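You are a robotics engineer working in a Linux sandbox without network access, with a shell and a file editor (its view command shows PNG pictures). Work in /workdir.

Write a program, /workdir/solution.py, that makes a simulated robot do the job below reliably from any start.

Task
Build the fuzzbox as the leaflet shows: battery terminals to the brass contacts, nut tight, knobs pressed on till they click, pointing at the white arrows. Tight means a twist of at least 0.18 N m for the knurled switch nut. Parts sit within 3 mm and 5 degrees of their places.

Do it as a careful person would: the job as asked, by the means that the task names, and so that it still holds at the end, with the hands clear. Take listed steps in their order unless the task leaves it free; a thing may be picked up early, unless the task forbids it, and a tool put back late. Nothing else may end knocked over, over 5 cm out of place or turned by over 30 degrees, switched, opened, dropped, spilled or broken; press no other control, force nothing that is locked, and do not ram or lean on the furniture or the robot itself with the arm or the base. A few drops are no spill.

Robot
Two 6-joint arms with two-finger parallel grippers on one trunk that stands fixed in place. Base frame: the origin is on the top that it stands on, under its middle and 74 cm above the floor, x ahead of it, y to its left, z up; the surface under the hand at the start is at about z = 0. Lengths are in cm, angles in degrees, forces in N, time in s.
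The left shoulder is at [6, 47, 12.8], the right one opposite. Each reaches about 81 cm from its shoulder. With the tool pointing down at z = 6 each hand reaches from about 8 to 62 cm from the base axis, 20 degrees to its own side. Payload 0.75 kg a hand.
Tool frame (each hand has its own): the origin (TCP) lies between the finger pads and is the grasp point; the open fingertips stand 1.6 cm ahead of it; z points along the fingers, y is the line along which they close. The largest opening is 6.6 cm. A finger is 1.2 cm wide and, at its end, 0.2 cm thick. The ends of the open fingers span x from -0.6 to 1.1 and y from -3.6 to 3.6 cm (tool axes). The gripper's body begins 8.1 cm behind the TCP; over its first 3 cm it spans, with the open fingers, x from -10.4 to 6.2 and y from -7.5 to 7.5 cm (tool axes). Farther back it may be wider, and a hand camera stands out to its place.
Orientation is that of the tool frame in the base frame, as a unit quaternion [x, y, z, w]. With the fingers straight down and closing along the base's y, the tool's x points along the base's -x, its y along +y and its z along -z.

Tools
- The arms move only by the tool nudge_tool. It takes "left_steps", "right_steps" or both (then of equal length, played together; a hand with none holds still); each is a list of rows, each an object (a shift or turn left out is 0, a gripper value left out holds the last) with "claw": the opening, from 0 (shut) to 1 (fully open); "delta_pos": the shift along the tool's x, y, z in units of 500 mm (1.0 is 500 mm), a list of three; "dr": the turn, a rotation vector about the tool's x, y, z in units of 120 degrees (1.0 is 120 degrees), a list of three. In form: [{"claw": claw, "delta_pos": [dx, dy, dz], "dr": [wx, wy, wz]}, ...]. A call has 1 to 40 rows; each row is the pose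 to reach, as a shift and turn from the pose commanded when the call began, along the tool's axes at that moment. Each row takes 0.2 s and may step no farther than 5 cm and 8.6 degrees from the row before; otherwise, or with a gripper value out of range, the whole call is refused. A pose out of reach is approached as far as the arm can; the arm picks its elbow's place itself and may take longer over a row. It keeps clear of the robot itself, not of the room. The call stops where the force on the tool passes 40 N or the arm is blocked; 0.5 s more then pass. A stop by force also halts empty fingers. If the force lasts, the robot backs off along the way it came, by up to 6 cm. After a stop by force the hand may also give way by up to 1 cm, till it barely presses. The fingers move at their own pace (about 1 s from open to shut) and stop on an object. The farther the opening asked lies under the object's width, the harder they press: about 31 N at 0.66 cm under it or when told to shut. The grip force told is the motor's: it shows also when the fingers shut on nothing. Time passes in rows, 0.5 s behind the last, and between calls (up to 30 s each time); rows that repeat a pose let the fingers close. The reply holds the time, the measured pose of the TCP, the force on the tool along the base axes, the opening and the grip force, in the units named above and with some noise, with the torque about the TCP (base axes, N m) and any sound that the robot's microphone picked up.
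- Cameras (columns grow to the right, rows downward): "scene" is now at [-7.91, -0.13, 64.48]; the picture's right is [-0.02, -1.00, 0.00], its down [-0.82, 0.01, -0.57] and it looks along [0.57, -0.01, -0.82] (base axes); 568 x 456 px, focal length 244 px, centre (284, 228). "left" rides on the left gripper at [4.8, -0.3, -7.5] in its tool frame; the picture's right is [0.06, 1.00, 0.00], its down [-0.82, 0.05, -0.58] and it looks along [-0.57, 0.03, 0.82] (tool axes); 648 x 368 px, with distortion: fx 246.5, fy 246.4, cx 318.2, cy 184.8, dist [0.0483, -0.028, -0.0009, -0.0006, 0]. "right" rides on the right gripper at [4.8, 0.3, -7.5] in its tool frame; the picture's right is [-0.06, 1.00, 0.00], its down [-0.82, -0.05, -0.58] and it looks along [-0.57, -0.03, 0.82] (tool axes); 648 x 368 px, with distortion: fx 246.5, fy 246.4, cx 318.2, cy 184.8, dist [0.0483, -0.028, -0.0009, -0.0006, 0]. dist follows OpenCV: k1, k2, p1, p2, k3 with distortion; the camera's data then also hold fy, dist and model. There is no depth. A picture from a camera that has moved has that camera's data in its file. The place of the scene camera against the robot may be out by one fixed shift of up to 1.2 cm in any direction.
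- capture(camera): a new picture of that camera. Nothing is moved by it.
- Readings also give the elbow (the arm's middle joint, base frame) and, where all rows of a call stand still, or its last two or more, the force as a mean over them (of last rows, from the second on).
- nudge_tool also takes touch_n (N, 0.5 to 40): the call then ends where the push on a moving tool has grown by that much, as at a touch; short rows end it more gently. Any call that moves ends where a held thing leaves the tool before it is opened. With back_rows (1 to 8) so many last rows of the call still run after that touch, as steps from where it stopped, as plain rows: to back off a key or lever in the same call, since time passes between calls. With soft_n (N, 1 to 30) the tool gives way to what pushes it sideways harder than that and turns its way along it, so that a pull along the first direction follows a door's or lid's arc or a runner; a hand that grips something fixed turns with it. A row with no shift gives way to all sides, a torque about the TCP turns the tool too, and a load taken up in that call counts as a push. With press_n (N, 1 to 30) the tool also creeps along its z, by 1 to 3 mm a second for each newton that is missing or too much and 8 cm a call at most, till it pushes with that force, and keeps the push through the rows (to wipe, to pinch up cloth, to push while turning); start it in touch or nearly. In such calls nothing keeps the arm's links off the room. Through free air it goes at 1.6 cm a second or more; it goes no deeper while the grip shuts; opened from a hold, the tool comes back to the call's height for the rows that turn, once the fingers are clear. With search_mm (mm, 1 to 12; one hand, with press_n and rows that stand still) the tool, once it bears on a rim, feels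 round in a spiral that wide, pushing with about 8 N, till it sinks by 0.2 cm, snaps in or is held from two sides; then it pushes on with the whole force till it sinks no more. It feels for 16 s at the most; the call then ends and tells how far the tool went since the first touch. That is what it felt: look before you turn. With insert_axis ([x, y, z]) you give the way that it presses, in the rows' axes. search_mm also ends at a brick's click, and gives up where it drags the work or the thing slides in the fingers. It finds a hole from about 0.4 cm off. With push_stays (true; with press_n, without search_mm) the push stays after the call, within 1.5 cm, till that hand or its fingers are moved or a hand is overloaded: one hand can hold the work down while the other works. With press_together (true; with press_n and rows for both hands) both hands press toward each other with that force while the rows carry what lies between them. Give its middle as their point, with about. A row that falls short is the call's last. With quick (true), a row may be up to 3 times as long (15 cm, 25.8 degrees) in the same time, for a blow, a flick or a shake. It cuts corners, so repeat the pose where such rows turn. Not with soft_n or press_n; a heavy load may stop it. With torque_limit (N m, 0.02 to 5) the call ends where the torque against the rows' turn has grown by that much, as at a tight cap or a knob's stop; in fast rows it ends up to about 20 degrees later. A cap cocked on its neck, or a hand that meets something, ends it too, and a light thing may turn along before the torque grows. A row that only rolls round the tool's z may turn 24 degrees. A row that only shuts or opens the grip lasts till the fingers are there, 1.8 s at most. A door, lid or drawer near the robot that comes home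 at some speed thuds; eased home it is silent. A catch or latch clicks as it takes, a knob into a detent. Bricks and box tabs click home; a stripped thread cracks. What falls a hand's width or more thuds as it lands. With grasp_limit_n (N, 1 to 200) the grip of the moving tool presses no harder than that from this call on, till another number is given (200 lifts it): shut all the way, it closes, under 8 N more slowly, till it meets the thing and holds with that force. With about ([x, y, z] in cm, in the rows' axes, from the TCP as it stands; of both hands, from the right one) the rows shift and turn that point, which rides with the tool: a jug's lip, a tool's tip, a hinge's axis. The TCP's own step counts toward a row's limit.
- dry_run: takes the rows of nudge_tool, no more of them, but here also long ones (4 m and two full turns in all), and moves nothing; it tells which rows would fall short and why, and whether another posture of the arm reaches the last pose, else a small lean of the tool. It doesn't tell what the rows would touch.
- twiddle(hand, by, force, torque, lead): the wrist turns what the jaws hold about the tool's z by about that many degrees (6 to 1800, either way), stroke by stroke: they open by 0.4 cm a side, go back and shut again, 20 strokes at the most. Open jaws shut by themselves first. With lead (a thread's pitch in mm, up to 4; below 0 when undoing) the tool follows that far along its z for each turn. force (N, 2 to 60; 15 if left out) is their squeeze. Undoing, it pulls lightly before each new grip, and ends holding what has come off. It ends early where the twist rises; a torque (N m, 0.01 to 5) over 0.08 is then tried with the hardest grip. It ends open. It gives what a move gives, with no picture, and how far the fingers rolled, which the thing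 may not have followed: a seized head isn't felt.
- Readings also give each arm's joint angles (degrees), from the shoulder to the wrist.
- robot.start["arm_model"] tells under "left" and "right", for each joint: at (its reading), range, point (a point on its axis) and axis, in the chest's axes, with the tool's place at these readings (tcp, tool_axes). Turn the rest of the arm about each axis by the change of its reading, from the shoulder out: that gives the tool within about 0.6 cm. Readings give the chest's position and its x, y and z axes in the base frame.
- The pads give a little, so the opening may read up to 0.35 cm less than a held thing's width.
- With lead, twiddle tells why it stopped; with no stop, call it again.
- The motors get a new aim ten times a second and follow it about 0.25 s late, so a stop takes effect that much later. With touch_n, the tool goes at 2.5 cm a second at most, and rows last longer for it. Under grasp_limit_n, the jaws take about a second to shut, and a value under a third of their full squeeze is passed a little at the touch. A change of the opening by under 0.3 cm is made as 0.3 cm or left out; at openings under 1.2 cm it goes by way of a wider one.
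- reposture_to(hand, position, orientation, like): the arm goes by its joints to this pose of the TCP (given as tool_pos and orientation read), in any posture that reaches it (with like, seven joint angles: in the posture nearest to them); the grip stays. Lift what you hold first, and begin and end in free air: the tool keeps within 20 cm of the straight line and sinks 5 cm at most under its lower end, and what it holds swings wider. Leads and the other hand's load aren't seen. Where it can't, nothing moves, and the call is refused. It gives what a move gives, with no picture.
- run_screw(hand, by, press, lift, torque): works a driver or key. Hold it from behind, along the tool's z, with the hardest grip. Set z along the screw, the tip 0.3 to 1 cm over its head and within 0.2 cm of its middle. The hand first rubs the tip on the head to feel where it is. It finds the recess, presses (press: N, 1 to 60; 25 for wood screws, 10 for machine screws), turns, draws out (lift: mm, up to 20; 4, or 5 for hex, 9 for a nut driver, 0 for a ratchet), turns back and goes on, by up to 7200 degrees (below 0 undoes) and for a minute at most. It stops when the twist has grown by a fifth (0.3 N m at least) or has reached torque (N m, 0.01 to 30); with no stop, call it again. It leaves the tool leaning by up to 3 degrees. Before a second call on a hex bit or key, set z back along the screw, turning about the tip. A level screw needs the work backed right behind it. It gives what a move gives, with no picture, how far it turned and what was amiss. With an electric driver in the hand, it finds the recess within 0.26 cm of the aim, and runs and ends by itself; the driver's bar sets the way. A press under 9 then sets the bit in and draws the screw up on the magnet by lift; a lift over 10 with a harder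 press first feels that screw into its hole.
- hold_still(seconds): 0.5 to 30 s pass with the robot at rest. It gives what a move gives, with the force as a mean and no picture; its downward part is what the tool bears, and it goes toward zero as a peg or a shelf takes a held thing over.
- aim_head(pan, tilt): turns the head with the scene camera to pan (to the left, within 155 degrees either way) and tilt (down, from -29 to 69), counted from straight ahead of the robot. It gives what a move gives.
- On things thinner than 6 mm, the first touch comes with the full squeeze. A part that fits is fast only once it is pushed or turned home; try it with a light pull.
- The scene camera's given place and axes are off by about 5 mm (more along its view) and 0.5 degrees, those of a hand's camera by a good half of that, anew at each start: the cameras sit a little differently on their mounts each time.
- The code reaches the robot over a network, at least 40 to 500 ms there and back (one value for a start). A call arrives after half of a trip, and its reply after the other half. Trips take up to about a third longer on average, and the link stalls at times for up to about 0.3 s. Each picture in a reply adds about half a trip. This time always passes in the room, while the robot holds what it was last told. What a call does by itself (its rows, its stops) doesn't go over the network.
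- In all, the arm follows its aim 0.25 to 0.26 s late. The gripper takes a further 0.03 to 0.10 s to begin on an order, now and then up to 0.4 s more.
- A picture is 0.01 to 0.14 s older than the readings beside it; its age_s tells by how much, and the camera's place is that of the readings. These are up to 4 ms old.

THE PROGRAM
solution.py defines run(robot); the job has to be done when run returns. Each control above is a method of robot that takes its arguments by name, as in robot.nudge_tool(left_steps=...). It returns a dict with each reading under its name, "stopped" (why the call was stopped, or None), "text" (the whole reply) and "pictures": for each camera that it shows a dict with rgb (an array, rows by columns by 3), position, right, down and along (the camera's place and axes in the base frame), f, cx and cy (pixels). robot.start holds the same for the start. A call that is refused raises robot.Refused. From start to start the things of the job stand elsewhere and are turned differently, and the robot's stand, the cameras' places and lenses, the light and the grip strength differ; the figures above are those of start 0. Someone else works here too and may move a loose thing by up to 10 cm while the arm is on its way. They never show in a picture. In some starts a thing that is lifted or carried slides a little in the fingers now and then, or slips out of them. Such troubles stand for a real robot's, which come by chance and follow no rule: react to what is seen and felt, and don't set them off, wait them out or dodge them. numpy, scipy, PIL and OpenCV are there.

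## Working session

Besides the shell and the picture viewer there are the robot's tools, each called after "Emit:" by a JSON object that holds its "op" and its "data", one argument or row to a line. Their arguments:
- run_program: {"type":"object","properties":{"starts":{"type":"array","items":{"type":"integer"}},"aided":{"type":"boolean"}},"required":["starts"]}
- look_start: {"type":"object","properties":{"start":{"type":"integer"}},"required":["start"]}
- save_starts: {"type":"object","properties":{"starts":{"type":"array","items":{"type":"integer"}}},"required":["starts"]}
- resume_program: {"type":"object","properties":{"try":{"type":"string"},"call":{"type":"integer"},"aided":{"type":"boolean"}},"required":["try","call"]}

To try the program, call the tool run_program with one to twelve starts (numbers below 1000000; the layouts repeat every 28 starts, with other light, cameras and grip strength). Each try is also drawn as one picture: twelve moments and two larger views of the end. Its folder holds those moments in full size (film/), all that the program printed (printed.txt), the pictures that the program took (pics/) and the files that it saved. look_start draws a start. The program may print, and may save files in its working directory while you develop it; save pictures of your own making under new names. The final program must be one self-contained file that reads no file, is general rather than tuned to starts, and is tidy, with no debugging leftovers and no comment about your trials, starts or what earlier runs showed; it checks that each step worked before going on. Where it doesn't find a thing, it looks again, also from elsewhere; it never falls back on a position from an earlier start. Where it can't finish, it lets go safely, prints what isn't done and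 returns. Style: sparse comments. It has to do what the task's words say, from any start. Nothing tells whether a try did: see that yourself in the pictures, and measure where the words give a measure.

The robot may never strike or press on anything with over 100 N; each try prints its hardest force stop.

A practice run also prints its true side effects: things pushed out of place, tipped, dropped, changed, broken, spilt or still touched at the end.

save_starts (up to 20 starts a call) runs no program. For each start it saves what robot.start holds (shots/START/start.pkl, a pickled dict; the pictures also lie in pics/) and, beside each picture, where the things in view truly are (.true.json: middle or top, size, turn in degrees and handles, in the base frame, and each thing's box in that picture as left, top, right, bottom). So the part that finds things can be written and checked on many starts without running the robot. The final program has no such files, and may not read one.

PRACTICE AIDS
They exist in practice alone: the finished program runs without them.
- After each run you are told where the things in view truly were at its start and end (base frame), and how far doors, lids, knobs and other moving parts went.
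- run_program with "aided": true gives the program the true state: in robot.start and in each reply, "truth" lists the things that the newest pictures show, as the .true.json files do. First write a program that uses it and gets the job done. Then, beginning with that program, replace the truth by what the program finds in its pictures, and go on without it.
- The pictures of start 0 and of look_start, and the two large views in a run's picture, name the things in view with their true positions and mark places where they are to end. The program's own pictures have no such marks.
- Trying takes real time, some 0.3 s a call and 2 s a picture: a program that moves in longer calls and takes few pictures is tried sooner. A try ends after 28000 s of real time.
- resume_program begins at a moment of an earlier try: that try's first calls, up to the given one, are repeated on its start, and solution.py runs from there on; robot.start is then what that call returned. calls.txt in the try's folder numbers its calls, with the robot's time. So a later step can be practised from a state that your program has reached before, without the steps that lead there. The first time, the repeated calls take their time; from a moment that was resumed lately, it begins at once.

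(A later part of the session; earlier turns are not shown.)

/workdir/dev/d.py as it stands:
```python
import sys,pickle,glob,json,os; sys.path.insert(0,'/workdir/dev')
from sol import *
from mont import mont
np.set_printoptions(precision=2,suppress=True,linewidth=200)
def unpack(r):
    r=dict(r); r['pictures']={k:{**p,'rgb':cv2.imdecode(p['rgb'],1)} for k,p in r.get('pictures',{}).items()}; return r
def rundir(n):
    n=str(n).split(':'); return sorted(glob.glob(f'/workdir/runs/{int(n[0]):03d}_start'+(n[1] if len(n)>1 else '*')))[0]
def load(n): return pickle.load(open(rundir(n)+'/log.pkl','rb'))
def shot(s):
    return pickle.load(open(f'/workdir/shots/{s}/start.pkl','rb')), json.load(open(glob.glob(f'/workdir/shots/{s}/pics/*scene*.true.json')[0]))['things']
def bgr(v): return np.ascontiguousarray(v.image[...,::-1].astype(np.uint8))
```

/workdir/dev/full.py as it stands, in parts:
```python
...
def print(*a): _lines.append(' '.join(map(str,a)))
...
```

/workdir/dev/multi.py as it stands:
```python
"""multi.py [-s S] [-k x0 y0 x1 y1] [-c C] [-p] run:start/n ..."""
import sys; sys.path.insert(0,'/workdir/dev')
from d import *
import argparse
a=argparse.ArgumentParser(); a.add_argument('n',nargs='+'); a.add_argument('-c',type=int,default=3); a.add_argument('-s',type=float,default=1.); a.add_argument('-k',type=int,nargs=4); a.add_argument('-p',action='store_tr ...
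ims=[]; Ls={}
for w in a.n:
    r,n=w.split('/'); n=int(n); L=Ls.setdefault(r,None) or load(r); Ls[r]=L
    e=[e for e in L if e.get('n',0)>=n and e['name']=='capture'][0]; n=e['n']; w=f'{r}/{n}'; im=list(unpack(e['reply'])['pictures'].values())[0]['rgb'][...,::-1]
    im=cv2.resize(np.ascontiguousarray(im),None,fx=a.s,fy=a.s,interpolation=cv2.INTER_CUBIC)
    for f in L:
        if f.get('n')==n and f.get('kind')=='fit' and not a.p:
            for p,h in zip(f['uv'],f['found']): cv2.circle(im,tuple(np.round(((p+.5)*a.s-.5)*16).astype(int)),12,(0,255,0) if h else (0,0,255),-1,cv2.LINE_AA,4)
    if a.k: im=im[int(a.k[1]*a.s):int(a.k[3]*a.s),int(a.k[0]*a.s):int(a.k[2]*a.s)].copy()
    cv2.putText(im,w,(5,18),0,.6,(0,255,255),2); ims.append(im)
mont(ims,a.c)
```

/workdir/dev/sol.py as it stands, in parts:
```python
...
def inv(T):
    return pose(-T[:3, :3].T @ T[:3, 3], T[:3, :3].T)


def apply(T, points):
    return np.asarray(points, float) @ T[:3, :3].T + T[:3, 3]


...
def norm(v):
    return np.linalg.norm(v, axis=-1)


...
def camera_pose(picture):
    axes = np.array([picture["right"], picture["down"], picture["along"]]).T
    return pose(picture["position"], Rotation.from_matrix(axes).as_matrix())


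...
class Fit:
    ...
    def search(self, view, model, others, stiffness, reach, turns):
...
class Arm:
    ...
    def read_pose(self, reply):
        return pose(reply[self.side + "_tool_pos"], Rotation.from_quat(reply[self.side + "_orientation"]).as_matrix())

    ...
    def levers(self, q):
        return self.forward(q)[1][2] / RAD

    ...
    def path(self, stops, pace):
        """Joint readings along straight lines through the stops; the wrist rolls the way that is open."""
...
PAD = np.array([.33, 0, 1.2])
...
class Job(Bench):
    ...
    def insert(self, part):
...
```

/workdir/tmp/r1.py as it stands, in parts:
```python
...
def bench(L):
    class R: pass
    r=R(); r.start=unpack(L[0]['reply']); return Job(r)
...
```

```bash
cd /workdir && awk '/^\[195\]/{p=1} /^\[235\]/{p=0} p' runs/024_start2/dev.txt | cut -c1-170 | head -40
```

```text
[195] t=353.8 Rs [27.44 -1.63  7.19] y-145 err [-0.14 -0.03  0.28] [ 0.2 -0.2  0.2] f [-3.1 -6.4  0.2] w 4.0   
[196] t=355.2 Rs [27.44 -1.63  7.19] y-145 err [-0.08  0.04  0.11] [ 0.  -0.1  0.2] f [-3.5 -6.8 -0.3] w 4.0   
[197] R grip 0.0 -> 2.62 f [-1.8 -3.7 -1.2]  
[198] R roll 300 -> -150 tw 0.02 w 2.53 z 7.27 f [-1.   0.1 -0.2]  
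[199] R grip 4.0 -> 4.03 f [0.8 0.3 0.3]  
[200] R roll -300 -> 149 tw 0.0 w 4.03 z 7.36 f [-0.3  1.8  0.4]  
  [201] right cover ok  n=108 sh=0.96 su=1.7 [ 0.02 -0.11 -0.02 -0.16 -0.03 -0.36]
[202] t=372.8 Rs [27.44 -1.63  7.13] y-145 err [0.07 0.13 0.13] [ 0.3 -0.2 -0.1] f [-3.2 -4.  -0.2] w 4.03   
[203] R grip 0.0 -> 2.32 f [ 4.6  7.9 -0.2]  
[204] R roll 300 -> 107 tw -0.03 w 1.84 z 7.32 f [3.6 4.8 2.7] stopped in row 6 (right hand): the torque grew by the amount asked; the commanded pose is now the measured 
[205] t=378.4 Lt [26.28 11.67  6.34] y-98 err [ 0.24 -0.24  0.35] [-1.1  0.2  0.1] f [-1.6  2.   1.7] w 0.0   
[206] t=380.1 Lt [26.28 11.67  5.99] y-98 err [ 0.24 -0.34  0.74] [-1.4 -0.2  0.2] f [1.1 0.  0.5] w 0.0  stopped in row 3 (right hand): the held thing left the tool; the
trouble: stopped in row 3 (right hand): the held thing left the tool; the commanded pose is now the measured one
[208] L RESYNC [26.58 11.2  10.51]
[208] t=382.7 L  [26.52 11.33  9.73] y-98 err [ 0.06 -0.12  0.77] [-0.9 -0.8 -0.4] f [ 0.7 -0.9 -1.8] w 0.0   
[210] R RESYNC [29.08 -1.77 11.59]
[210] t=385.2 R  [28.79 -1.97 10.33] y171 err [0.29 0.2  1.26] [ 1.3 -0.9 -0.3] f [2.7 5.1 1.5] w 0.0   
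[211] t=389.5 L  [27. 35. 20.] y-30 err [0.09 0.11 0.11] [ 0.2 -0.1  0.2] f [-3.7  2.2 -2.5] w 0.0   
[213] t=395.8 R  [ 27. -35.  20.] y30 err [-0.15  0.08 -0.01] [-0.   0.1 -0.3] f [4.2 2.2 1.8] w 0.0   
[214] t=399.5 L  [27.3   5.83 12.96] y-91 err [-0.09  0.12 -0.15] [ 0.1 -0.1 -0. ] f [-3.9  6.8 -1.7] w 0.0   
[215] L grip 6.6 -> 6.55 f [ 2.4 -3.4  1.6]  
  [216] left cover ok  n=222 sh=1.00 su=2.2 [ 0.14 -0.05  0.02  0.01 -0.07 -0.65]
[217] t=404.5 L  [26.34 11.69  9.64] y-100 err [-0.04  0.14  0.05] [ 0.   0.  -0.1] f [ 0.5 -1.2  1.3] w 0.0   
[218] t=405.8 Ls [26.34 11.69  7.44] y-100 err [-0.07  0.23  0.05] [-0.   0.  -0.3] f [ 1.8 -1.4  1.6] w 0.0   
[219] t=407.1 Ls [26.34 11.69  7.44] y-100 err [0.15 0.1  0.22] [-0.2  0.   0.2] f [-3.3  2.5  1.6] w 0.0   
[220] t=408.4 Ls [26.34 11.69  7.44] y-100 err [0.11 0.04 0.2 ] [-0.3 -0.   0.1] f [-3.1  3.   1.5] w 0.0   
[221] t=409.9 Lt [26.34 11.69  6.34] y-100 err [ 0.05 -0.14  0.38] [-0.5 -0.1  0.1] f [ 1.3 -0.3  4.8] w 0.0   
[222] t=411.4 Lt [26.34 11.69  5.99] y-100 err [ 0.17 -0.2   0.72] [-0.9 -0.4  0.3] f [-1.4  0.1 10.8] w 0.0   
[223] t=415.4 R  [27.08 -1.83  9.27] y65 err [-0.02 -0.23 -0.41] [-0.2  0.3  0.2] f [-1.2 -2.7  1.4] w 4.0   
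  [224] right cover ok  n=151 sh=0.81 su=1.7 [-0.17 -0.15 -0.05 -0.04 -0.07 -0.27]
[225] t=417.4 Rs [26.96 -1.69  7.67] y65 err [-0.15 -0.02 -0.25] [-0.  -0.1 -0.1] f [0.2 1.  2.1] w 4.0   
[226] t=418.7 R  [26.96 -1.69  8.27] y65 err [ 0.06 -0.17 -0.01] [-0.  -0.1 -0.1] f [-0.1  0.  -2.4] w 4.0   
[227] t=420.0 Rs [26.96 -1.69  7.67] y65 err [-0.11 -0.2  -0.01] [-0.1  0.  -0.1] f [1.4 3.  2.5] w 4.0   
[228] t=421.3 Rs [26.96 -1.69  7.67] y65 err [-0.09 -0.14 -0.07] [-0.5  0.2 -0.1] f [-1.7 -3.8  0.7] w 4.0   
[229] R grip 4.0 -> 4.0 f [ 0.8  2.4 -0.8]  
[230] R roll -150 -> 149 tw -0.01 w 4.0 z 7.72 f [-0.9  1.2  0.1]  
  [231] right cover ok  n=114 sh=0.96 su=1.7 [ 0.16 -0.05 -0.02 -0.08 -0.12 -0.05]
[232] t=427.1 Rs [26.96 -1.69  7.12] y-145 err [ 0.24 -0.1   0.  ] [-0.2  0.2 -0.3] f [0.8 1.6 2.5] w 4.0   
[233] t=428.6 Rs [26.96 -1.69  7.12] y-145 err [ 0.11 -0.08 -0.16] [-0.4  0.2  0. ] f [-1.8 -1.6  0.9] w 4.0   
[234] R grip 0.0 -> 2.69 f [-2.1 -4.9  0.1]  
```

```bash
cd /workdir && cat > tmp/sl.py <<'E'
import glob,re,sys,numpy as np
for run in sys.argv[1:]:
  for d in sorted(glob.glob(f'runs/{int(run):03d}_start*'),key=lambda s:int(s.split('start')[1])):
    import os
    f=d+'/dev.txt' if os.path.exists(d+'/dev.txt') else d+'/printed.txt'
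    last=None; out=[]; n=0; contact=False
    for l in open(f):
        m=re.match(r'\s*\[(\d+)\]',l)
        if m: n=int(m[1])
        if re.search(r'\] t=\S+ [LR]t',l): contact=True
        if 'grip 0.0' in l: last=None; contact=False
        m=re.match(r'\s+hold (.*) pad at \[(.*?)\] up \[(.*?)\]',l)
        if m:
            p=np.array(m[2].split(),float); u=np.array(m[3].split(),float)
            if last is None and abs(p).max()>.45: out.append(f"{n}:{m[1][:3]} first {p}")
            if last is not None and not contact and (np.linalg.norm(p-last[0])>.2 or np.linalg.norm(u-last[1])>.08): out.append(f"{n}:{m[1][:3]} {(p-last[0]).round(2)} {np.linalg.norm(u-last[1])*57:.0f}deg")
            last=p,u
        if 'held thing' in l and 'trouble' in l or 'slipped' in l or 'thud' in l or 'moved' in l: out.append(f"{n}:!{l.strip()[-70:] if 'thud' in l else l.strip()[9:40]}")
    print(d[5:],' | '.join(out))
E
python3 tmp/sl.py 23 24
```

```text
023_start0 39:bat [0.03 0.   0.32] 1deg | 218:!row 1 steps farther than a row 
023_start1 29:!the battery has moved | 43:!the battery has moved
023_start2 195:!row 1 steps farther than a row 
023_start6 153:!row 1 steps farther than a row 
023_start7 232:!row 1 steps farther than a row 
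023_start8 200:!row 1 steps farther than a row 
023_start9 33:!the battery has moved | 39:!the battery has moved | 45:!the battery has moved
023_start10 
023_start11 86:cir [0.01 0.01 0.25] 0deg | 88:!stopped in row 3 (right hand): 
023_start12 
023_start13 99:cir [0.01 0.   0.27] 1deg
023_start16 29:!the battery has moved
024_start0 96:cov [-0.06  0.01  0.35] 1deg
024_start1 
024_start2 206:!stopped in row 3 (right hand): 
024_start6 
024_start7 328:kno [-0.05 -0.02  0.05] 8deg | 332:!the knob has moved | 334:!the knob has moved
024_start8 
024_start9 
024_start10 93:cov [0.02 0.   0.32] 0deg | 376:!the knob has moved
024_start11 37:bat [ 0.01 -0.02  0.33] 2deg
024_start12 370:!stopped in row 7 (left hand): t
024_start13 
024_start16 81:!the cover has moved
```

```bash
cd /workdir && cat > tmp/st2.py <<'E'
import sys; sys.path.insert(0,'/workdir/dev'); sys.path.insert(0,'/workdir/tmp')
from d import *
from r1 import bench
for s,a,b in ((7,303,315),(12,347,356),(10,291,300),(16,269,279)):
    L=load(f'24:{s}'); j=bench(L); q0=None
    for f in L:
        if f.get('kind')=='move' and a<=f['n']<=b:
            arm=getattr(j,f['side'])
            if q0 is None: q0=f['q']; print('levers',arm.levers(q0),'q',q0)
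            print(s,f['n'],'aim-q',f['aim']-f['q'],'dq',f['q']-q0,f['force'])
E
python3 tmp/st2.py
```

```text
levers [  0.   -60.2  -33.25   1.48  -3.29  -0.  ] q [ 67.76  50.54  36.44   4.34  83.5  161.98]
7 303 aim-q [ 0.07 -0.36 -0.01  0.   -0.1  -0.11] dq [0. 0. 0. 0. 0. 0.] [0.9 2.3 3. ]
7 304 aim-q [-0.13  0.26 -0.04 -0.09 -0.27 -0.16] dq [-0.05 -0.52  1.65  0.18 -1.33 -0.06] [ -5.9 -13.1   6.1]
7 305 aim-q [-0.14  0.63 -0.12 -0.11 -0.31 -0.08] dq [-0.04 -1.42  3.43  0.16 -2.83 -0.23] [ 0.9  0.6 16.7]
7 306 aim-q [-0.11  0.56  0.69 -0.17 -1.08 -0.09] dq [-0.07 -1.57  3.74  0.23 -3.14 -0.28] [ 0.  -0.9 18.9]
7 307 aim-q [-0.1   1.06  0.38 -0.12 -0.9  -0.11] dq [-0.05 -2.04  4.66  0.19 -3.95 -0.31] [-0.8 -1.7 20.5]
7 308 aim-q [-0.14  1.19  0.79 -0.06 -1.34 -0.15] dq [-0.04 -2.12  4.83  0.14 -4.14 -0.31] [-1.6 -4.7 22. ]
7 309 aim-q [-0.13  1.49  0.86 -0.08 -1.45 -0.08] dq [-0.05 -2.37  5.33  0.17 -4.65 -0.42] [-2.5 -5.8 24.7]
7 310 aim-q [-0.07  2.11  0.27 -0.28 -1.04  0.19] dq [-0.11 -2.92  6.46  0.38 -5.66 -0.74] [ -5.8 -13.2  20.7]
7 311 aim-q [ 0.15  2.5   0.19 -0.24 -1.06  0.07] dq [-0.09 -3.22  7.06  0.35 -6.24 -0.34] [ -5.8 -15.5  22.8]
7 312 aim-q [ 0.11  2.82  0.26 -0.19 -1.09 -0.3 ] dq [-0.05 -3.46  7.48  0.31 -6.79 -0.33] [-3.1 -9.  31.9]
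7 313 aim-q [ 0.05  3.6  -0.63 -0.16 -0.37 -0.28] dq [-0.04 -4.13  8.84  0.29 -8.09 -0.39] [ -6.2 -18.2  25.4]
7 314 aim-q [ 0.1   3.15 -0.39 -0.22 -0.47  0.05] dq [-0.07 -3.57  7.97  0.37 -8.55 -0.76] [ -9.5 -23.   21.3]
7 315 aim-q [ 0.08  3.44  0.78 -0.11 -0.64  0.01] dq [-0.02 -3.74  8.33  0.27 -8.94 -0.72] [-2.  -9.2 34. ]
levers [  0.   -54.22 -30.18   1.24  -0.27  -0.  ] q [ 65.53  40.6   54.26   3.56  84.33 -49.84]
12 347 aim-q [-0.27 -0.02 -0.52 -0.06  0.12 -0.01] dq [0. 0. 0. 0. 0. 0.] [1.6 2.2 3.3]
12 348 aim-q [-0.27  0.33  0.06 -0.06 -0.66  0.03] dq [-0.03 -0.02  0.65 -0.01 -0.74 -0.07] [-0.2  1.6 16. ]
12 349 aim-q [-0.29  0.63  0.19 -0.03 -0.85  0.01] dq [-0.01 -0.21  0.99 -0.04 -1.12 -0.07] [-0.5 -1.3 18.3]
12 350 aim-q [-0.3   0.94  0.3   0.09 -1.04 -0.18] dq [ 0.01 -0.4   1.34 -0.07 -1.51  0.1 ] [-1.1 -2.2 20.8]
12 351 aim-q [-0.27  1.37  0.16 -0.02 -0.98  0.  ] dq [-0.03 -0.71  1.92  0.   -2.13 -0.13] [-1.9 -3.5 22.7]
12 352 aim-q [-0.25  1.82  0.02 -0.12 -0.92 -0.36] dq [-0.05 -1.02  2.49  0.07 -2.76  0.23] [-3.2 -4.7 25.2]
12 353 aim-q [-0.23  2.    0.35 -0.11 -1.32 -0.41] dq [-0.04 -1.06  2.57  0.05 -2.91  0.13] [ -6.5 -13.   25.5]
12 354 aim-q [-0.26  2.4   0.21 -0.06 -1.25 -0.29] dq [-0.01 -1.32  3.11  0.01 -3.53 -0.01] [-4.4 -8.3 32.5]
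12 355 aim-q [-0.27  2.75  0.25 -0.14 -1.4  -0.26] dq [-0.03 -1.51  3.46  0.1  -3.93 -0.07] [ -7.6 -15.6  28.9]
12 356 aim-q [-0.28  3.19  0.13 -0.09 -1.37 -0.43] dq [-0.02 -1.78  3.96  0.05 -4.5   0.09] [-4.2 -9.6 37.6]
levers [  0.   -60.75 -34.43  -0.16  -4.45   0.  ] q [ 69.49  48.13  39.77  -0.47  79.24 -18.32]
10 291 aim-q [ 0.3  -2.63 -0.49 -0.02  0.15  0.2 ] dq [0. 0. 0. 0. 0. 0.] [ 5.7 13.2  1.6]
10 292 aim-q [ 0.26 -0.28 -0.48 -0.02 -0.09 -0.09] dq [ 0.1   0.    1.58 -0.   -1.32 -0.14] [-0.8 -0.6  1.1]
10 293 aim-q [ 0.3   0.07 -0.07 -0.1  -0.45 -0.1 ] dq [ 0.07 -0.24  2.99  0.07 -2.9  -0.24] [ 0.8  3.  13.5]
10 294 aim-q [ 0.22  0.57 -0.39 -0.01 -0.22 -0.08] dq [ 0.14 -0.71  3.91 -0.13 -3.77 -0.3 ] [ 0.6 -0.2 16.3]
10 295 aim-q [ 0.21  1.1  -0.78 -0.05  0.05 -0.19] dq [ 0.13 -1.19  4.88 -0.08 -4.67 -0.23] [ 0.5 -0.2 17.7]
10 296 aim-q [ 0.21  1.25 -0.44  0.1  -0.23 -0.19] dq [ 0.15 -1.28  5.09 -0.18 -5.   -0.27] [ 0.5 -2.4 19. ]
10 297 aim-q [ 0.19  1.18  0.24  0.23 -0.48 -0.15] dq [ 0.15 -1.14  4.94 -0.21 -5.36 -0.34] [ 0.3 -3.3 17.7]
10 298 aim-q [ 0.18  1.56  0.08  0.29 -0.33 -0.22] dq [ 0.17 -1.43  5.62 -0.27 -6.11 -0.31] [-1.4 -4.3 20.1]
10 299 aim-q [ 0.17  1.62  0.6   0.23 -1.02 -0.1 ] dq [ 0.19 -1.4   5.59 -0.2  -6.   -0.47] [ -2.5 -10.2  19.7]
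10 300 aim-q [-0.03  1.8   0.89  0.03 -1.3   0.13] dq [ 0.12 -1.48  5.76  0.   -6.3  -0.73] [-3.4 -6.9 26.2]
levers [ -0.   -42.19 -26.68  -0.68   0.92   0.  ] q [59.36 19.26 93.89 -2.24 69.5  62.32]
16 269 aim-q [-0.14 -0.34  0.15  0.12 -0.23 -0.16] dq [0. 0. 0. 0. 0. 0.] [ 1.3 -1.9  2.7]
16 271 aim-q [-0.12 -0.07  0.31  0.16 -0.57  0.17] dq [-0.06 -0.01  0.15  0.05 -0.25 -0.07] [-0.2 -1.  10.9]
16 273 aim-q [ 0.25  0.2   0.57  0.11 -0.99  0.17] dq [-0.11 -0.    0.2   0.11 -0.4  -0.03] [ 1.2  1.  17.6]
16 275 aim-q [ 0.16  0.62  0.65  0.31 -1.13 -0.2 ] dq [-0.02 -0.15  0.43 -0.09 -0.84  0.37] [-0.9  3.7 22.2]
16 277 aim-q [ 0.2   1.02  0.63  0.29 -1.01  0.01] dq [-0.06 -0.27  0.73 -0.07 -1.53  0.35] [-1.6  4.1 24.2]
16 279 aim-q [ 0.17  1.38  0.49  0.39 -0.92 -0.  ] dq [-0.02 -0.35  1.16 -0.17 -2.2   0.44] [-2.5  3.8 27.2]
```

```bash
cd /workdir && sed -i 's/for s,a,b in .*/for s,a,b in ((1,134,137),(1,192,196),(16,149,151),(16,213,217),(2,220,222)):/' tmp/st2.py && python3 tmp/st2.py; python3 - <<'E'
import pickle
s=pickle.load(open('/workdir/shots/0/start.pkl','rb'))
print(s['arm_model']['left']['range'])
E
```

```text
levers [ -0.   -38.01 -27.53   9.36   9.9    0.  ] q [  40.12    8.82  130.31   83.83   46.06 -125.84]
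1 134 aim-q [-0.13 -0.12  0.06  0.1  -0.04  0.1 ] dq [0. 0. 0. 0. 0. 0.] [0.5 0.1 2.1]
1 135 aim-q [-0.15  0.39 -0.   -0.63  0.17 -0.08] dq [ 0.26  1.29  0.47  2.95 -0.18 -2.94] [-1.   1.3  7.9]
1 136 aim-q [-0.28  0.61  0.12 -0.81  0.06 -0.05] dq [ 0.18  1.66  0.47  3.85  0.46 -3.99] [-0.6 -0.8  9.8]
1 137 aim-q [-0.2   0.96  0.22 -1.03 -0.7   0.19] dq [ 0.1   1.91  0.47  4.71  0.58 -5.25] [ 0.1 -0.3 13.6]
levers [ -0.   -38.22 -26.72   9.29  10.65   0.  ] q [  39.65   10.87  129.73   85.39   47.3  -128.24]
1 192 aim-q [ 0.   -0.12 -0.22  0.62 -0.01 -0.67] dq [0. 0. 0. 0. 0. 0.] [-1.7  2.3  0.3]
1 193 aim-q [ 0.08  0.19  0.86 -0.   -0.65 -0.49] dq [ 0.4  -0.04  0.38  1.49 -0.74 -1.19] [ 4.  -2.4  8. ]
1 194 aim-q [ 0.08  0.8   0.83  0.26 -0.62 -1.08] dq [ 0.39 -0.05  0.51  1.95 -0.78 -1.61] [ 2.4 -1.4  8.7]
1 195 aim-q [ 0.05  1.37  0.93  0.51 -0.44 -1.31] dq [ 0.42 -0.01  0.51  2.43 -0.96 -2.4 ] [ 1.1 -0.2  9.7]
1 196 aim-q [ 0.06  1.77  0.98  0.35 -0.52 -1.4 ] dq [ 0.42  0.19  0.55  3.3  -0.87 -3.33] [ 1.  -1.1 12.4]
levers [ -0.   -37.48 -27.1    9.62  10.07   0.01] q [  39.18    8.62  130.4    82.88   47.71 -129.81]
16 149 aim-q [ 0.1  -0.07  0.16  0.3   0.27 -0.26] dq [0. 0. 0. 0. 0. 0.] [ 0.6 -0.7  1.5]
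16 150 aim-q [ 0.2   0.3   0.34  0.16 -0.37 -0.18] dq [-0.46  1.43  0.28  2.48  0.39 -3.64] [ 0.8 -1.   6.2]
16 151 aim-q [ 0.17  0.87  0.15 -0.24 -0.29 -0.13] dq [-0.09  1.45  0.59  3.58  0.28 -4.7 ] [-1.7  1.7 11.5]
levers [ -0.   -37.67 -26.5    9.36  10.99   0.01] q [  38.98   10.2   130.74   86.05   48.17 -133.36]
16 213 aim-q [-0.15  0.11  0.31 -0.63 -0.47 -0.08] dq [0. 0. 0. 0. 0. 0.] [ 2.  -1.8  4.7]
16 214 aim-q [-0.05  0.69  0.37 -0.23 -0.39 -0.63] dq [-0.06  0.02  0.06  0.31 -0.11 -0.71] [ 1.1 -1.   6.6]
16 215 aim-q [ 0.19  1.24  0.13 -0.92 -0.32  0.16] dq [ 0.    0.06  0.41  1.82 -0.2  -2.52] [ 2.3 -0.5  7.8]
16 216 aim-q [-0.01  1.72  0.2  -0.79 -0.28 -0.22] dq [ 0.2   0.19  0.43  2.29 -0.24 -3.15] [-1.4  0.2 13. ]
levers [ -0.   -38.09 -27.77   9.59  10.18   0.  ] q [  38.99    8.49  130.26   84.87   46.97 -128.9 ]
2 220 aim-q [ 0.53  0.23 -0.8   0.68 -0.4  -0.41] dq [0. 0. 0. 0. 0. 0.] [-3.1  3.   1.5]
2 221 aim-q [ 0.29  0.5   0.18  0.43 -0.31 -0.55] dq [ 0.32  1.61  0.36  2.43 -0.32 -3.02] [ 1.3 -0.3  4.8]
2 222 aim-q [-0.03  0.91  0.28  0.37 -0.37 -0.68] dq [ 0.25  1.79  0.38  3.19 -0.29 -3.89] [-1.4  0.1 10.8]
[[-175.0, 175.0], [-104.0, 70.0], [0.0, 0.0], [2.0, 178.0], [-175.0, 175.0], [-105.0, 126.0], [-175.0, 175.0]]
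```

```bash
cd /workdir && cat > tmp/z1.py <<'E'
import sys; sys.path.insert(0,'/workdir/dev'); sys.path.insert(0,'/workdir/tmp')
from d import *
from r1 import bench
for s,a,b in ((7,267,284),(12,325,334),(9,310,326),(0,255,271),(11,310,321)):
    L=load(f'24:{s}'); j=bench(L); arm=j.right; out=[]
    for e in L:
        if a<=e.get('n',0)<=b and 'reply' in e:
            r=e['reply']
            if 'right_tool_pos' in r: T=arm.read_pose(r)
            elif 'right' in r['pictures']: T=camera_pose(r['pictures']['right'])@inv(arm.mount)
            else: continue
            out.append(f"{e['name'][0]}{apply(T,PAD)[2]:.2f}{'*' if r.get('heard') else ''}")
    print(s,' '.join(out))
print(L[-40].get('reply',{}).keys()); print([e['reply']['text'] for e in L if e['name']=='capture'][-1][:300])
E
python3 tmp/z1.py
```

```text
7 n6.72 c6.71 n6.71 c6.69 n6.71 c6.70 n6.71 c6.70 n6.71 c6.67 n6.61 c6.60 n6.61 c6.59 n6.61 c6.59 n6.58 c6.58
12 n6.86 c6.85 n6.84 c6.73 n6.75 c6.72 n6.72 c6.71 n6.43 c6.45
9 n7.75 n7.34 n7.08 c7.13 n6.85 c6.90 n6.82 c6.87 n6.82 c6.86 n6.81 c6.84 n6.80 c6.85 n6.78 c6.83 n6.68*
0 n6.76 c6.77 n6.76 c6.75 n6.75 c6.75 n6.73 c6.75 n6.72 c6.73 n6.74 c6.75 n6.74 c6.71 n6.70 c6.68 n6.60*
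11 c6.86 n6.76 c6.76 n6.75 c6.74 n6.74 c6.74 n6.72 c6.73 n6.71 c6.70 n6.62*
dict_keys(['stopped', 'text', 'clock', 'left_tool_pos', 'left_orientation', 'left_ft_force', 'left_mean force', 'left_wrist_torque', 'left_gripper_width', 'left_gripper_force', 'left_joint angles', 'left_elbow', 'right_tool_pos', 'right_orientation', 'right_ft_force', 'right_mean force', 'right_wrist_torque', 'right_gripper_width', 'right_gripper_force', 'right_joint angles', 'right_elbow', "right joints allow a turn about the tool's z of", 'chest position', 'chest axes', 'head pan, tilt', 'pictures'])
taken
```

```bash
cd /workdir && cat > tmp/c1.py <<'E'
import sys; sys.path.insert(0,'/workdir/dev')
from d import *
R={}
for d in sorted(glob.glob(f'/workdir/runs/0{sys.argv[1]}_start*')):
    s=d.split('start')[1]; L=load(f'{sys.argv[1]}:{s}')
    for f in L:
        if f.get('kind')=='fit':
            key=(f['part'],'hand' if f['parent'] in('left','right') else f['parent'])
            info=f['info'][np.ix_([0,1,5],[0,1,5])]; sg=np.sqrt(np.diag(np.linalg.inv(info+1e-3*np.eye(3))))
            R.setdefault(key,[]).append((f['good'],f['count'],f['share'],f['surprise'],max(sg[:2]),sg[2],s,f['n']))
for k,v in R.items():
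    g=[x for x in v if x[0]]; a=np.array([x[1:6] for x in g],float)
    print(k,len(g),'bad',len(v)-len(g),'count',np.percentile(a[:,0],[0,2,10,50]),'share',np.percentile(a[:,1],[0,2,10,50]),'su',np.percentile(a[:,2],[90,99,100]),'sg',np.percentile(a[:,3],[50,98,100]))
    print('     low:',[(x[6],x[7],int(x[1]),round(x[2],2)) for x in sorted(g,key=lambda x:x[1]*(x[2]-.4))[:4]],'BAD:',[(x[6],x[7],int(x[1]),round(float(x[2]),2)) for x in v if not x[0] and x[6] not in('7','12','16')][:7])
E
python3 tmp/c1.py 24
```

```text
('base', None) 222 bad 50 count [ 30.   32.   43.  284.5] share [0.67 0.72 0.83 0.92] su [2.12 3.37 3.52] sg [ 0.01 29.9  31.6 ]
     low: [('0', 104, 30, np.float64(0.67)), ('0', 116, 31, np.float64(0.7)), ('13', 122, 32, np.float64(0.71)), ('12', 105, 34, np.float64(0.71))] BAD: [('0', 69, 0, 0.0), ('0', 93, 0, 0.0), ('0', 96, 0, 0.0), ('0', 106, 0, 0.0), ('1', 67, 0, 0.0), ('1', 92, 0, 0.0), ('1', 95, 0, 0.0)]
('battery', None) 36 bad 0 count [ 50.   59.8  71.  102. ] share [0.79 0.8  0.84 0.91] su [2.5  2.95 3.07] sg [0.01 0.01 0.01]
     low: [('1', 27, 50, np.float64(0.91)), ('9', 27, 64, np.float64(0.96)), ('0', 27, 86, np.float64(0.83)), ('12', 27, 68, np.float64(0.96))] BAD: []
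('battery', 'hand') 54 bad 0 count [33.   36.12 42.5  66.  ] share [0.77 0.77 0.78 0.84] su [1.86 3.68 4.41] sg [0.01 0.02 0.02]
     low: [('0', 39, 33, np.float64(0.94)), ('2', 50, 36, np.float64(0.9)), ('0', 36, 38, np.float64(0.9)), ('7', 62, 41, np.float64(0.87))] BAD: []
('battery', 'base') 12 bad 0 count [ 56.    57.54  63.8  103.  ] share [0.81 0.84 0.93 0.96] su [1.5  1.72 1.75] sg [0.01 0.01 0.01]
     low: [('7', 72, 56, np.float64(0.81)), ('2', 53, 63, np.float64(0.93)), ('13', 64, 71, np.float64(0.96)), ('0', 53, 74, np.float64(0.99))] BAD: []
('circuit board', None) 36 bad 0 count [228.  228.  233.5 302. ] share [0.86 0.88 0.91 0.94] su [1.12 1.49 1.51] sg [0.01 0.01 0.01]
     low: [('7', 75, 234, np.float64(0.94)), ('2', 56, 228, np.float64(0.96)), ('1', 54, 228, np.float64(0.97)), ('10', 54, 234, np.float64(0.96))] BAD: []
('circuit board', 'hand') 48 bad 0 count [203.   215.22 231.4  267.  ] share [0.83 0.85 0.86 0.9 ] su [0.52 1.45 2.19] sg [0.01 0.01 0.01]
     low: [('12', 72, 203, np.float64(0.88)), ('2', 67, 232, np.float64(0.83)), ('9', 73, 221, np.float64(0.86)), ('0', 76, 216, np.float64(0.9))] BAD: []
('circuit board', 'base') 40 bad 34 count [ 30.    37.02  61.   262.5 ] share [0.67 0.68 0.77 0.93] su [3.05 4.4  4.51] sg [0.01 0.01 0.01]
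     low: [('0', 119, 30, np.float64(0.67)), ('1', 103, 39, np.float64(0.68)), ('9', 101, 43, np.float64(0.72)), ('0', 116, 42, np.float64(0.74))] BAD: [('0', 96, 0, 0.0), ('0', 104, 20, 0.91), ('0', 106, 0, 0.0), ('1', 95, 0, 0.0), ('1', 106, 27, 0.77), ('10', 93, 0, 0.0), ('10', 104, 28, 0.6)]
('cover', None) 37 bad 2 count [129.   131.16 148.4  192.  ] share [0.62 0.63 0.71 0.89] su [3.02 4.8  5.24] sg [0.01 0.02 0.02]
     low: [('2', 91, 129, np.float64(0.62)), ('7', 111, 143, np.float64(0.63)), ('11', 91, 146, np.float64(0.7)), ('8', 93, 153, np.float64(0.71))] BAD: []
('cover', 'hand') 50 bad 0 count [100.   116.66 146.3  170.  ] share [0.5  0.56 0.73 0.89] su [1.72 2.9  3.11] sg [0.01 0.01 0.01]
     low: [('2', 94, 100, np.float64(0.5)), ('7', 114, 117, np.float64(0.56)), ('11', 94, 129, np.float64(0.64)), ('13', 109, 130, np.float64(0.67))] BAD: []
('cover', 'base') 539 bad 17 count [ 30.  74.  94. 128.] share [0.72 0.79 0.89 0.97] su [1.94 4.29 5.28] sg [ 0.01  0.02 22.69]
     low: [('16', 259, 30, np.float64(0.77)), ('2', 302, 67, np.float64(0.81)), ('2', 304, 66, np.float64(0.81)), ('2', 296, 70, np.float64(0.82))] BAD: [('1', 224, 158, 0.67), ('1', 237, 15, 0.14)]
('nut', None) 36 bad 0 count [69.  69.  70.5 82.5] share [0.83 0.85 0.92 0.96] su [1.45 1.89 1.9 ] sg [0.01 0.01 0.01]
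     low: [('2', 118, 74, np.float64(0.83)), ('2', 115, 74, np.float64(0.86)), ('8', 116, 78, np.float64(0.88)), ('6', 111, 69, np.float64(0.96))] BAD: []
('nut', 'hand') 48 bad 0 count [40.   46.58 50.7  59.  ] share [0.76 0.79 0.8  0.95] su [1.52 1.95 1.97] sg [0.01 0.01 0.01]
     low: [('1', 126, 40, np.float64(0.8)), ('2', 135, 47, np.float64(0.76)), ('8', 124, 52, np.float64(0.79)), ('8', 134, 52, np.float64(0.79))] BAD: []
('nut', 'base') 24 bad 0 count [56.   57.38 60.   65.  ] share [0.75 0.76 0.81 0.92] su [3.2  3.42 3.48] sg [0.01 0.01 0.01]
     low: [('7', 156, 64, np.float64(0.75)), ('2', 138, 67, np.float64(0.78)), ('6', 136, 66, np.float64(0.81)), ('8', 137, 66, np.float64(0.81))] BAD: []
('knob', None) 108 bad 3 count [39.   41.14 46.   54.  ] share [0.59 0.72 0.82 0.92] su [3.14 3.8  4.05] sg [0.01 0.01 0.01]
     low: [('11', 235, 41, np.float64(0.59)), ('10', 340, 44, np.float64(0.72)), ('12', 241, 46, np.float64(0.72)), ('10', 311, 46, np.float64(0.73))] BAD: [('10', 376, 0, 0.0), ('10', 380, 7, 0.16), ('8', 233, 0, 0.0)]
('knob', 'hand') 315 bad 4 count [22. 27. 31. 40.] share [0.49 0.69 0.88 0.97] su [1.54 3.01 3.99] sg [0.01 0.01 0.01]
     low: [('13', 262, 22, np.float64(0.49)), ('13', 265, 22, np.float64(0.5)), ('13', 272, 22, np.float64(0.5)), ('13', 270, 30, np.float64(0.67))] BAD: []
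('knob', 'base') 37 bad 1 count [45.   45.72 49.8  54.  ] share [0.76 0.77 0.86 0.92] su [2.42 3.06 3.17] sg [0.01 0.01 0.01]
     low: [('16', 290, 45, np.float64(0.76)), ('16', 286, 46, np.float64(0.78)), ('9', 290, 48, np.float64(0.86)), ('11', 289, 52, np.float64(0.85))] BAD: [('1', 355, 48, 0.86)]
```

```bash
cd /workdir && python3 dev/multi.py -c 2 24:2/91 24:2/94 24:13/262 24:11/235 24:10/376 24:8/233; grep -B4 -A3 "^trouble" runs/024_start8/dev.txt | cut -c1-150; grep -A14 "CHECKPOINT k1" runs/024_start10/dev.txt | cut -c1-150
```

```text
  [230] right knob ok  n=56 sh=0.92 su=2.3 [ 0.24  0.11 -0.    0.31 -0.03  0.05]
[231] t=437.8 Rs [39.69 -3.98  4.52] y139 err [-0.08  0.04 -0.01] [0.  0.  0.1] f [0.3 1.  1.5] w 3.3   
[232] t=439.1 Rs [39.69 -3.98  3.42] y139 err [-0.08  0.02  0.02] [ 0.2 -0.  -0.1] f [1.1 2.  2.2] w 3.3   
  [233] right knob BAD n=0 sh=0.00 su=0.0 [ 0.  0.  0.  0. -0. -0.]
trouble: the knob is not between the fingers
[234] t=444.0 R  [ 27. -35.  20.] y30 err [-0.02  0.01 -0.1 ] [-0.1  0.   0.2] f [3.8 3.1 0.8] w 3.3   
[235] t=448.1 R  [41.15 -3.43  9.89] y26 err [-0.04  0.01 -0.04] [ 0.  0. -0.] f [-8.3 -9.1 -3. ] w 3.3   
[236] R grip 6.6 -> 6.6 f [6.6 8.1 2.1]  
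CHECKPOINT k1 call 372 base [27.17  4.29  1.25] -92.2
[373] t=517.7 R  [ 41.71 -15.9    9.96] y21 err [0.15 0.02 0.01] [-0.1  0.3  0.1] f [-4.1 -4.3 -1. ] w 6.59   
  [374] right knob ok  n=52 sh=0.93 su=1.1 [0.   0.03 0.11 0.01 0.01 3.91]
[375] t=522.5 R  [ 42.12 -15.93   5.83] y-86 err [0.01 0.05 0.04] [-0.2  0.1  0.1] f [-4.6 -4.5  0.4] w 3.29   
  [376] right knob BAD n=0 sh=0.00 su=0.0 [ 0.  0.  0. -0. -0. -0.]
trouble: the knob has moved
[377] t=526.9 R  [ 27. -35.  20.] y30 err [0.03 0.11 0.1 ] [ 0. -0.  0.] f [4.5 3.3 0.8] w 3.29   
[378] t=529.9 R  [ 42.11 -15.6    9.98] y21 err [-0.07  0.03  0.03] [-0.1  0.1  0. ] f [-3.2 -3.7 -0.3] w 3.29   
[379] R grip 6.6 -> 6.59 f [1.9 3.2 0.6]  
  [380] right knob BAD n=7 sh=0.16 su=4.0 [-1.72  1.03 -0.19  0.1   0.22 -0.15]
trouble: the knob is not where it was
[381] t=533.8 R  [ 27. -35.  20.] y30 err [ 0.02 -0.02  0.05] [0.2 0.3 0. ] f [3.7 2.4 1.7] w 6.59   
[383] t=537.0 R  [ 36.46 -12.68   9.8 ] y25 err [ 0.   -0.01  0.05] [-0.2 -0.1  0.1] f [-3.9 -6.1 -2.5] w 6.59   
  [384] right knob ok  n=48 sh=0.89 su=2.4 [ 0.    0.    0.27 -0.02  0.15  0.  ]
[385] t=540.4 R  [ 35.33 -12.75   5.87] y99 err [ 0.05  0.07 -0.04] [ 0.1 -0.   0.1] f [1.9 1.3 2.8] w 3.29   
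```

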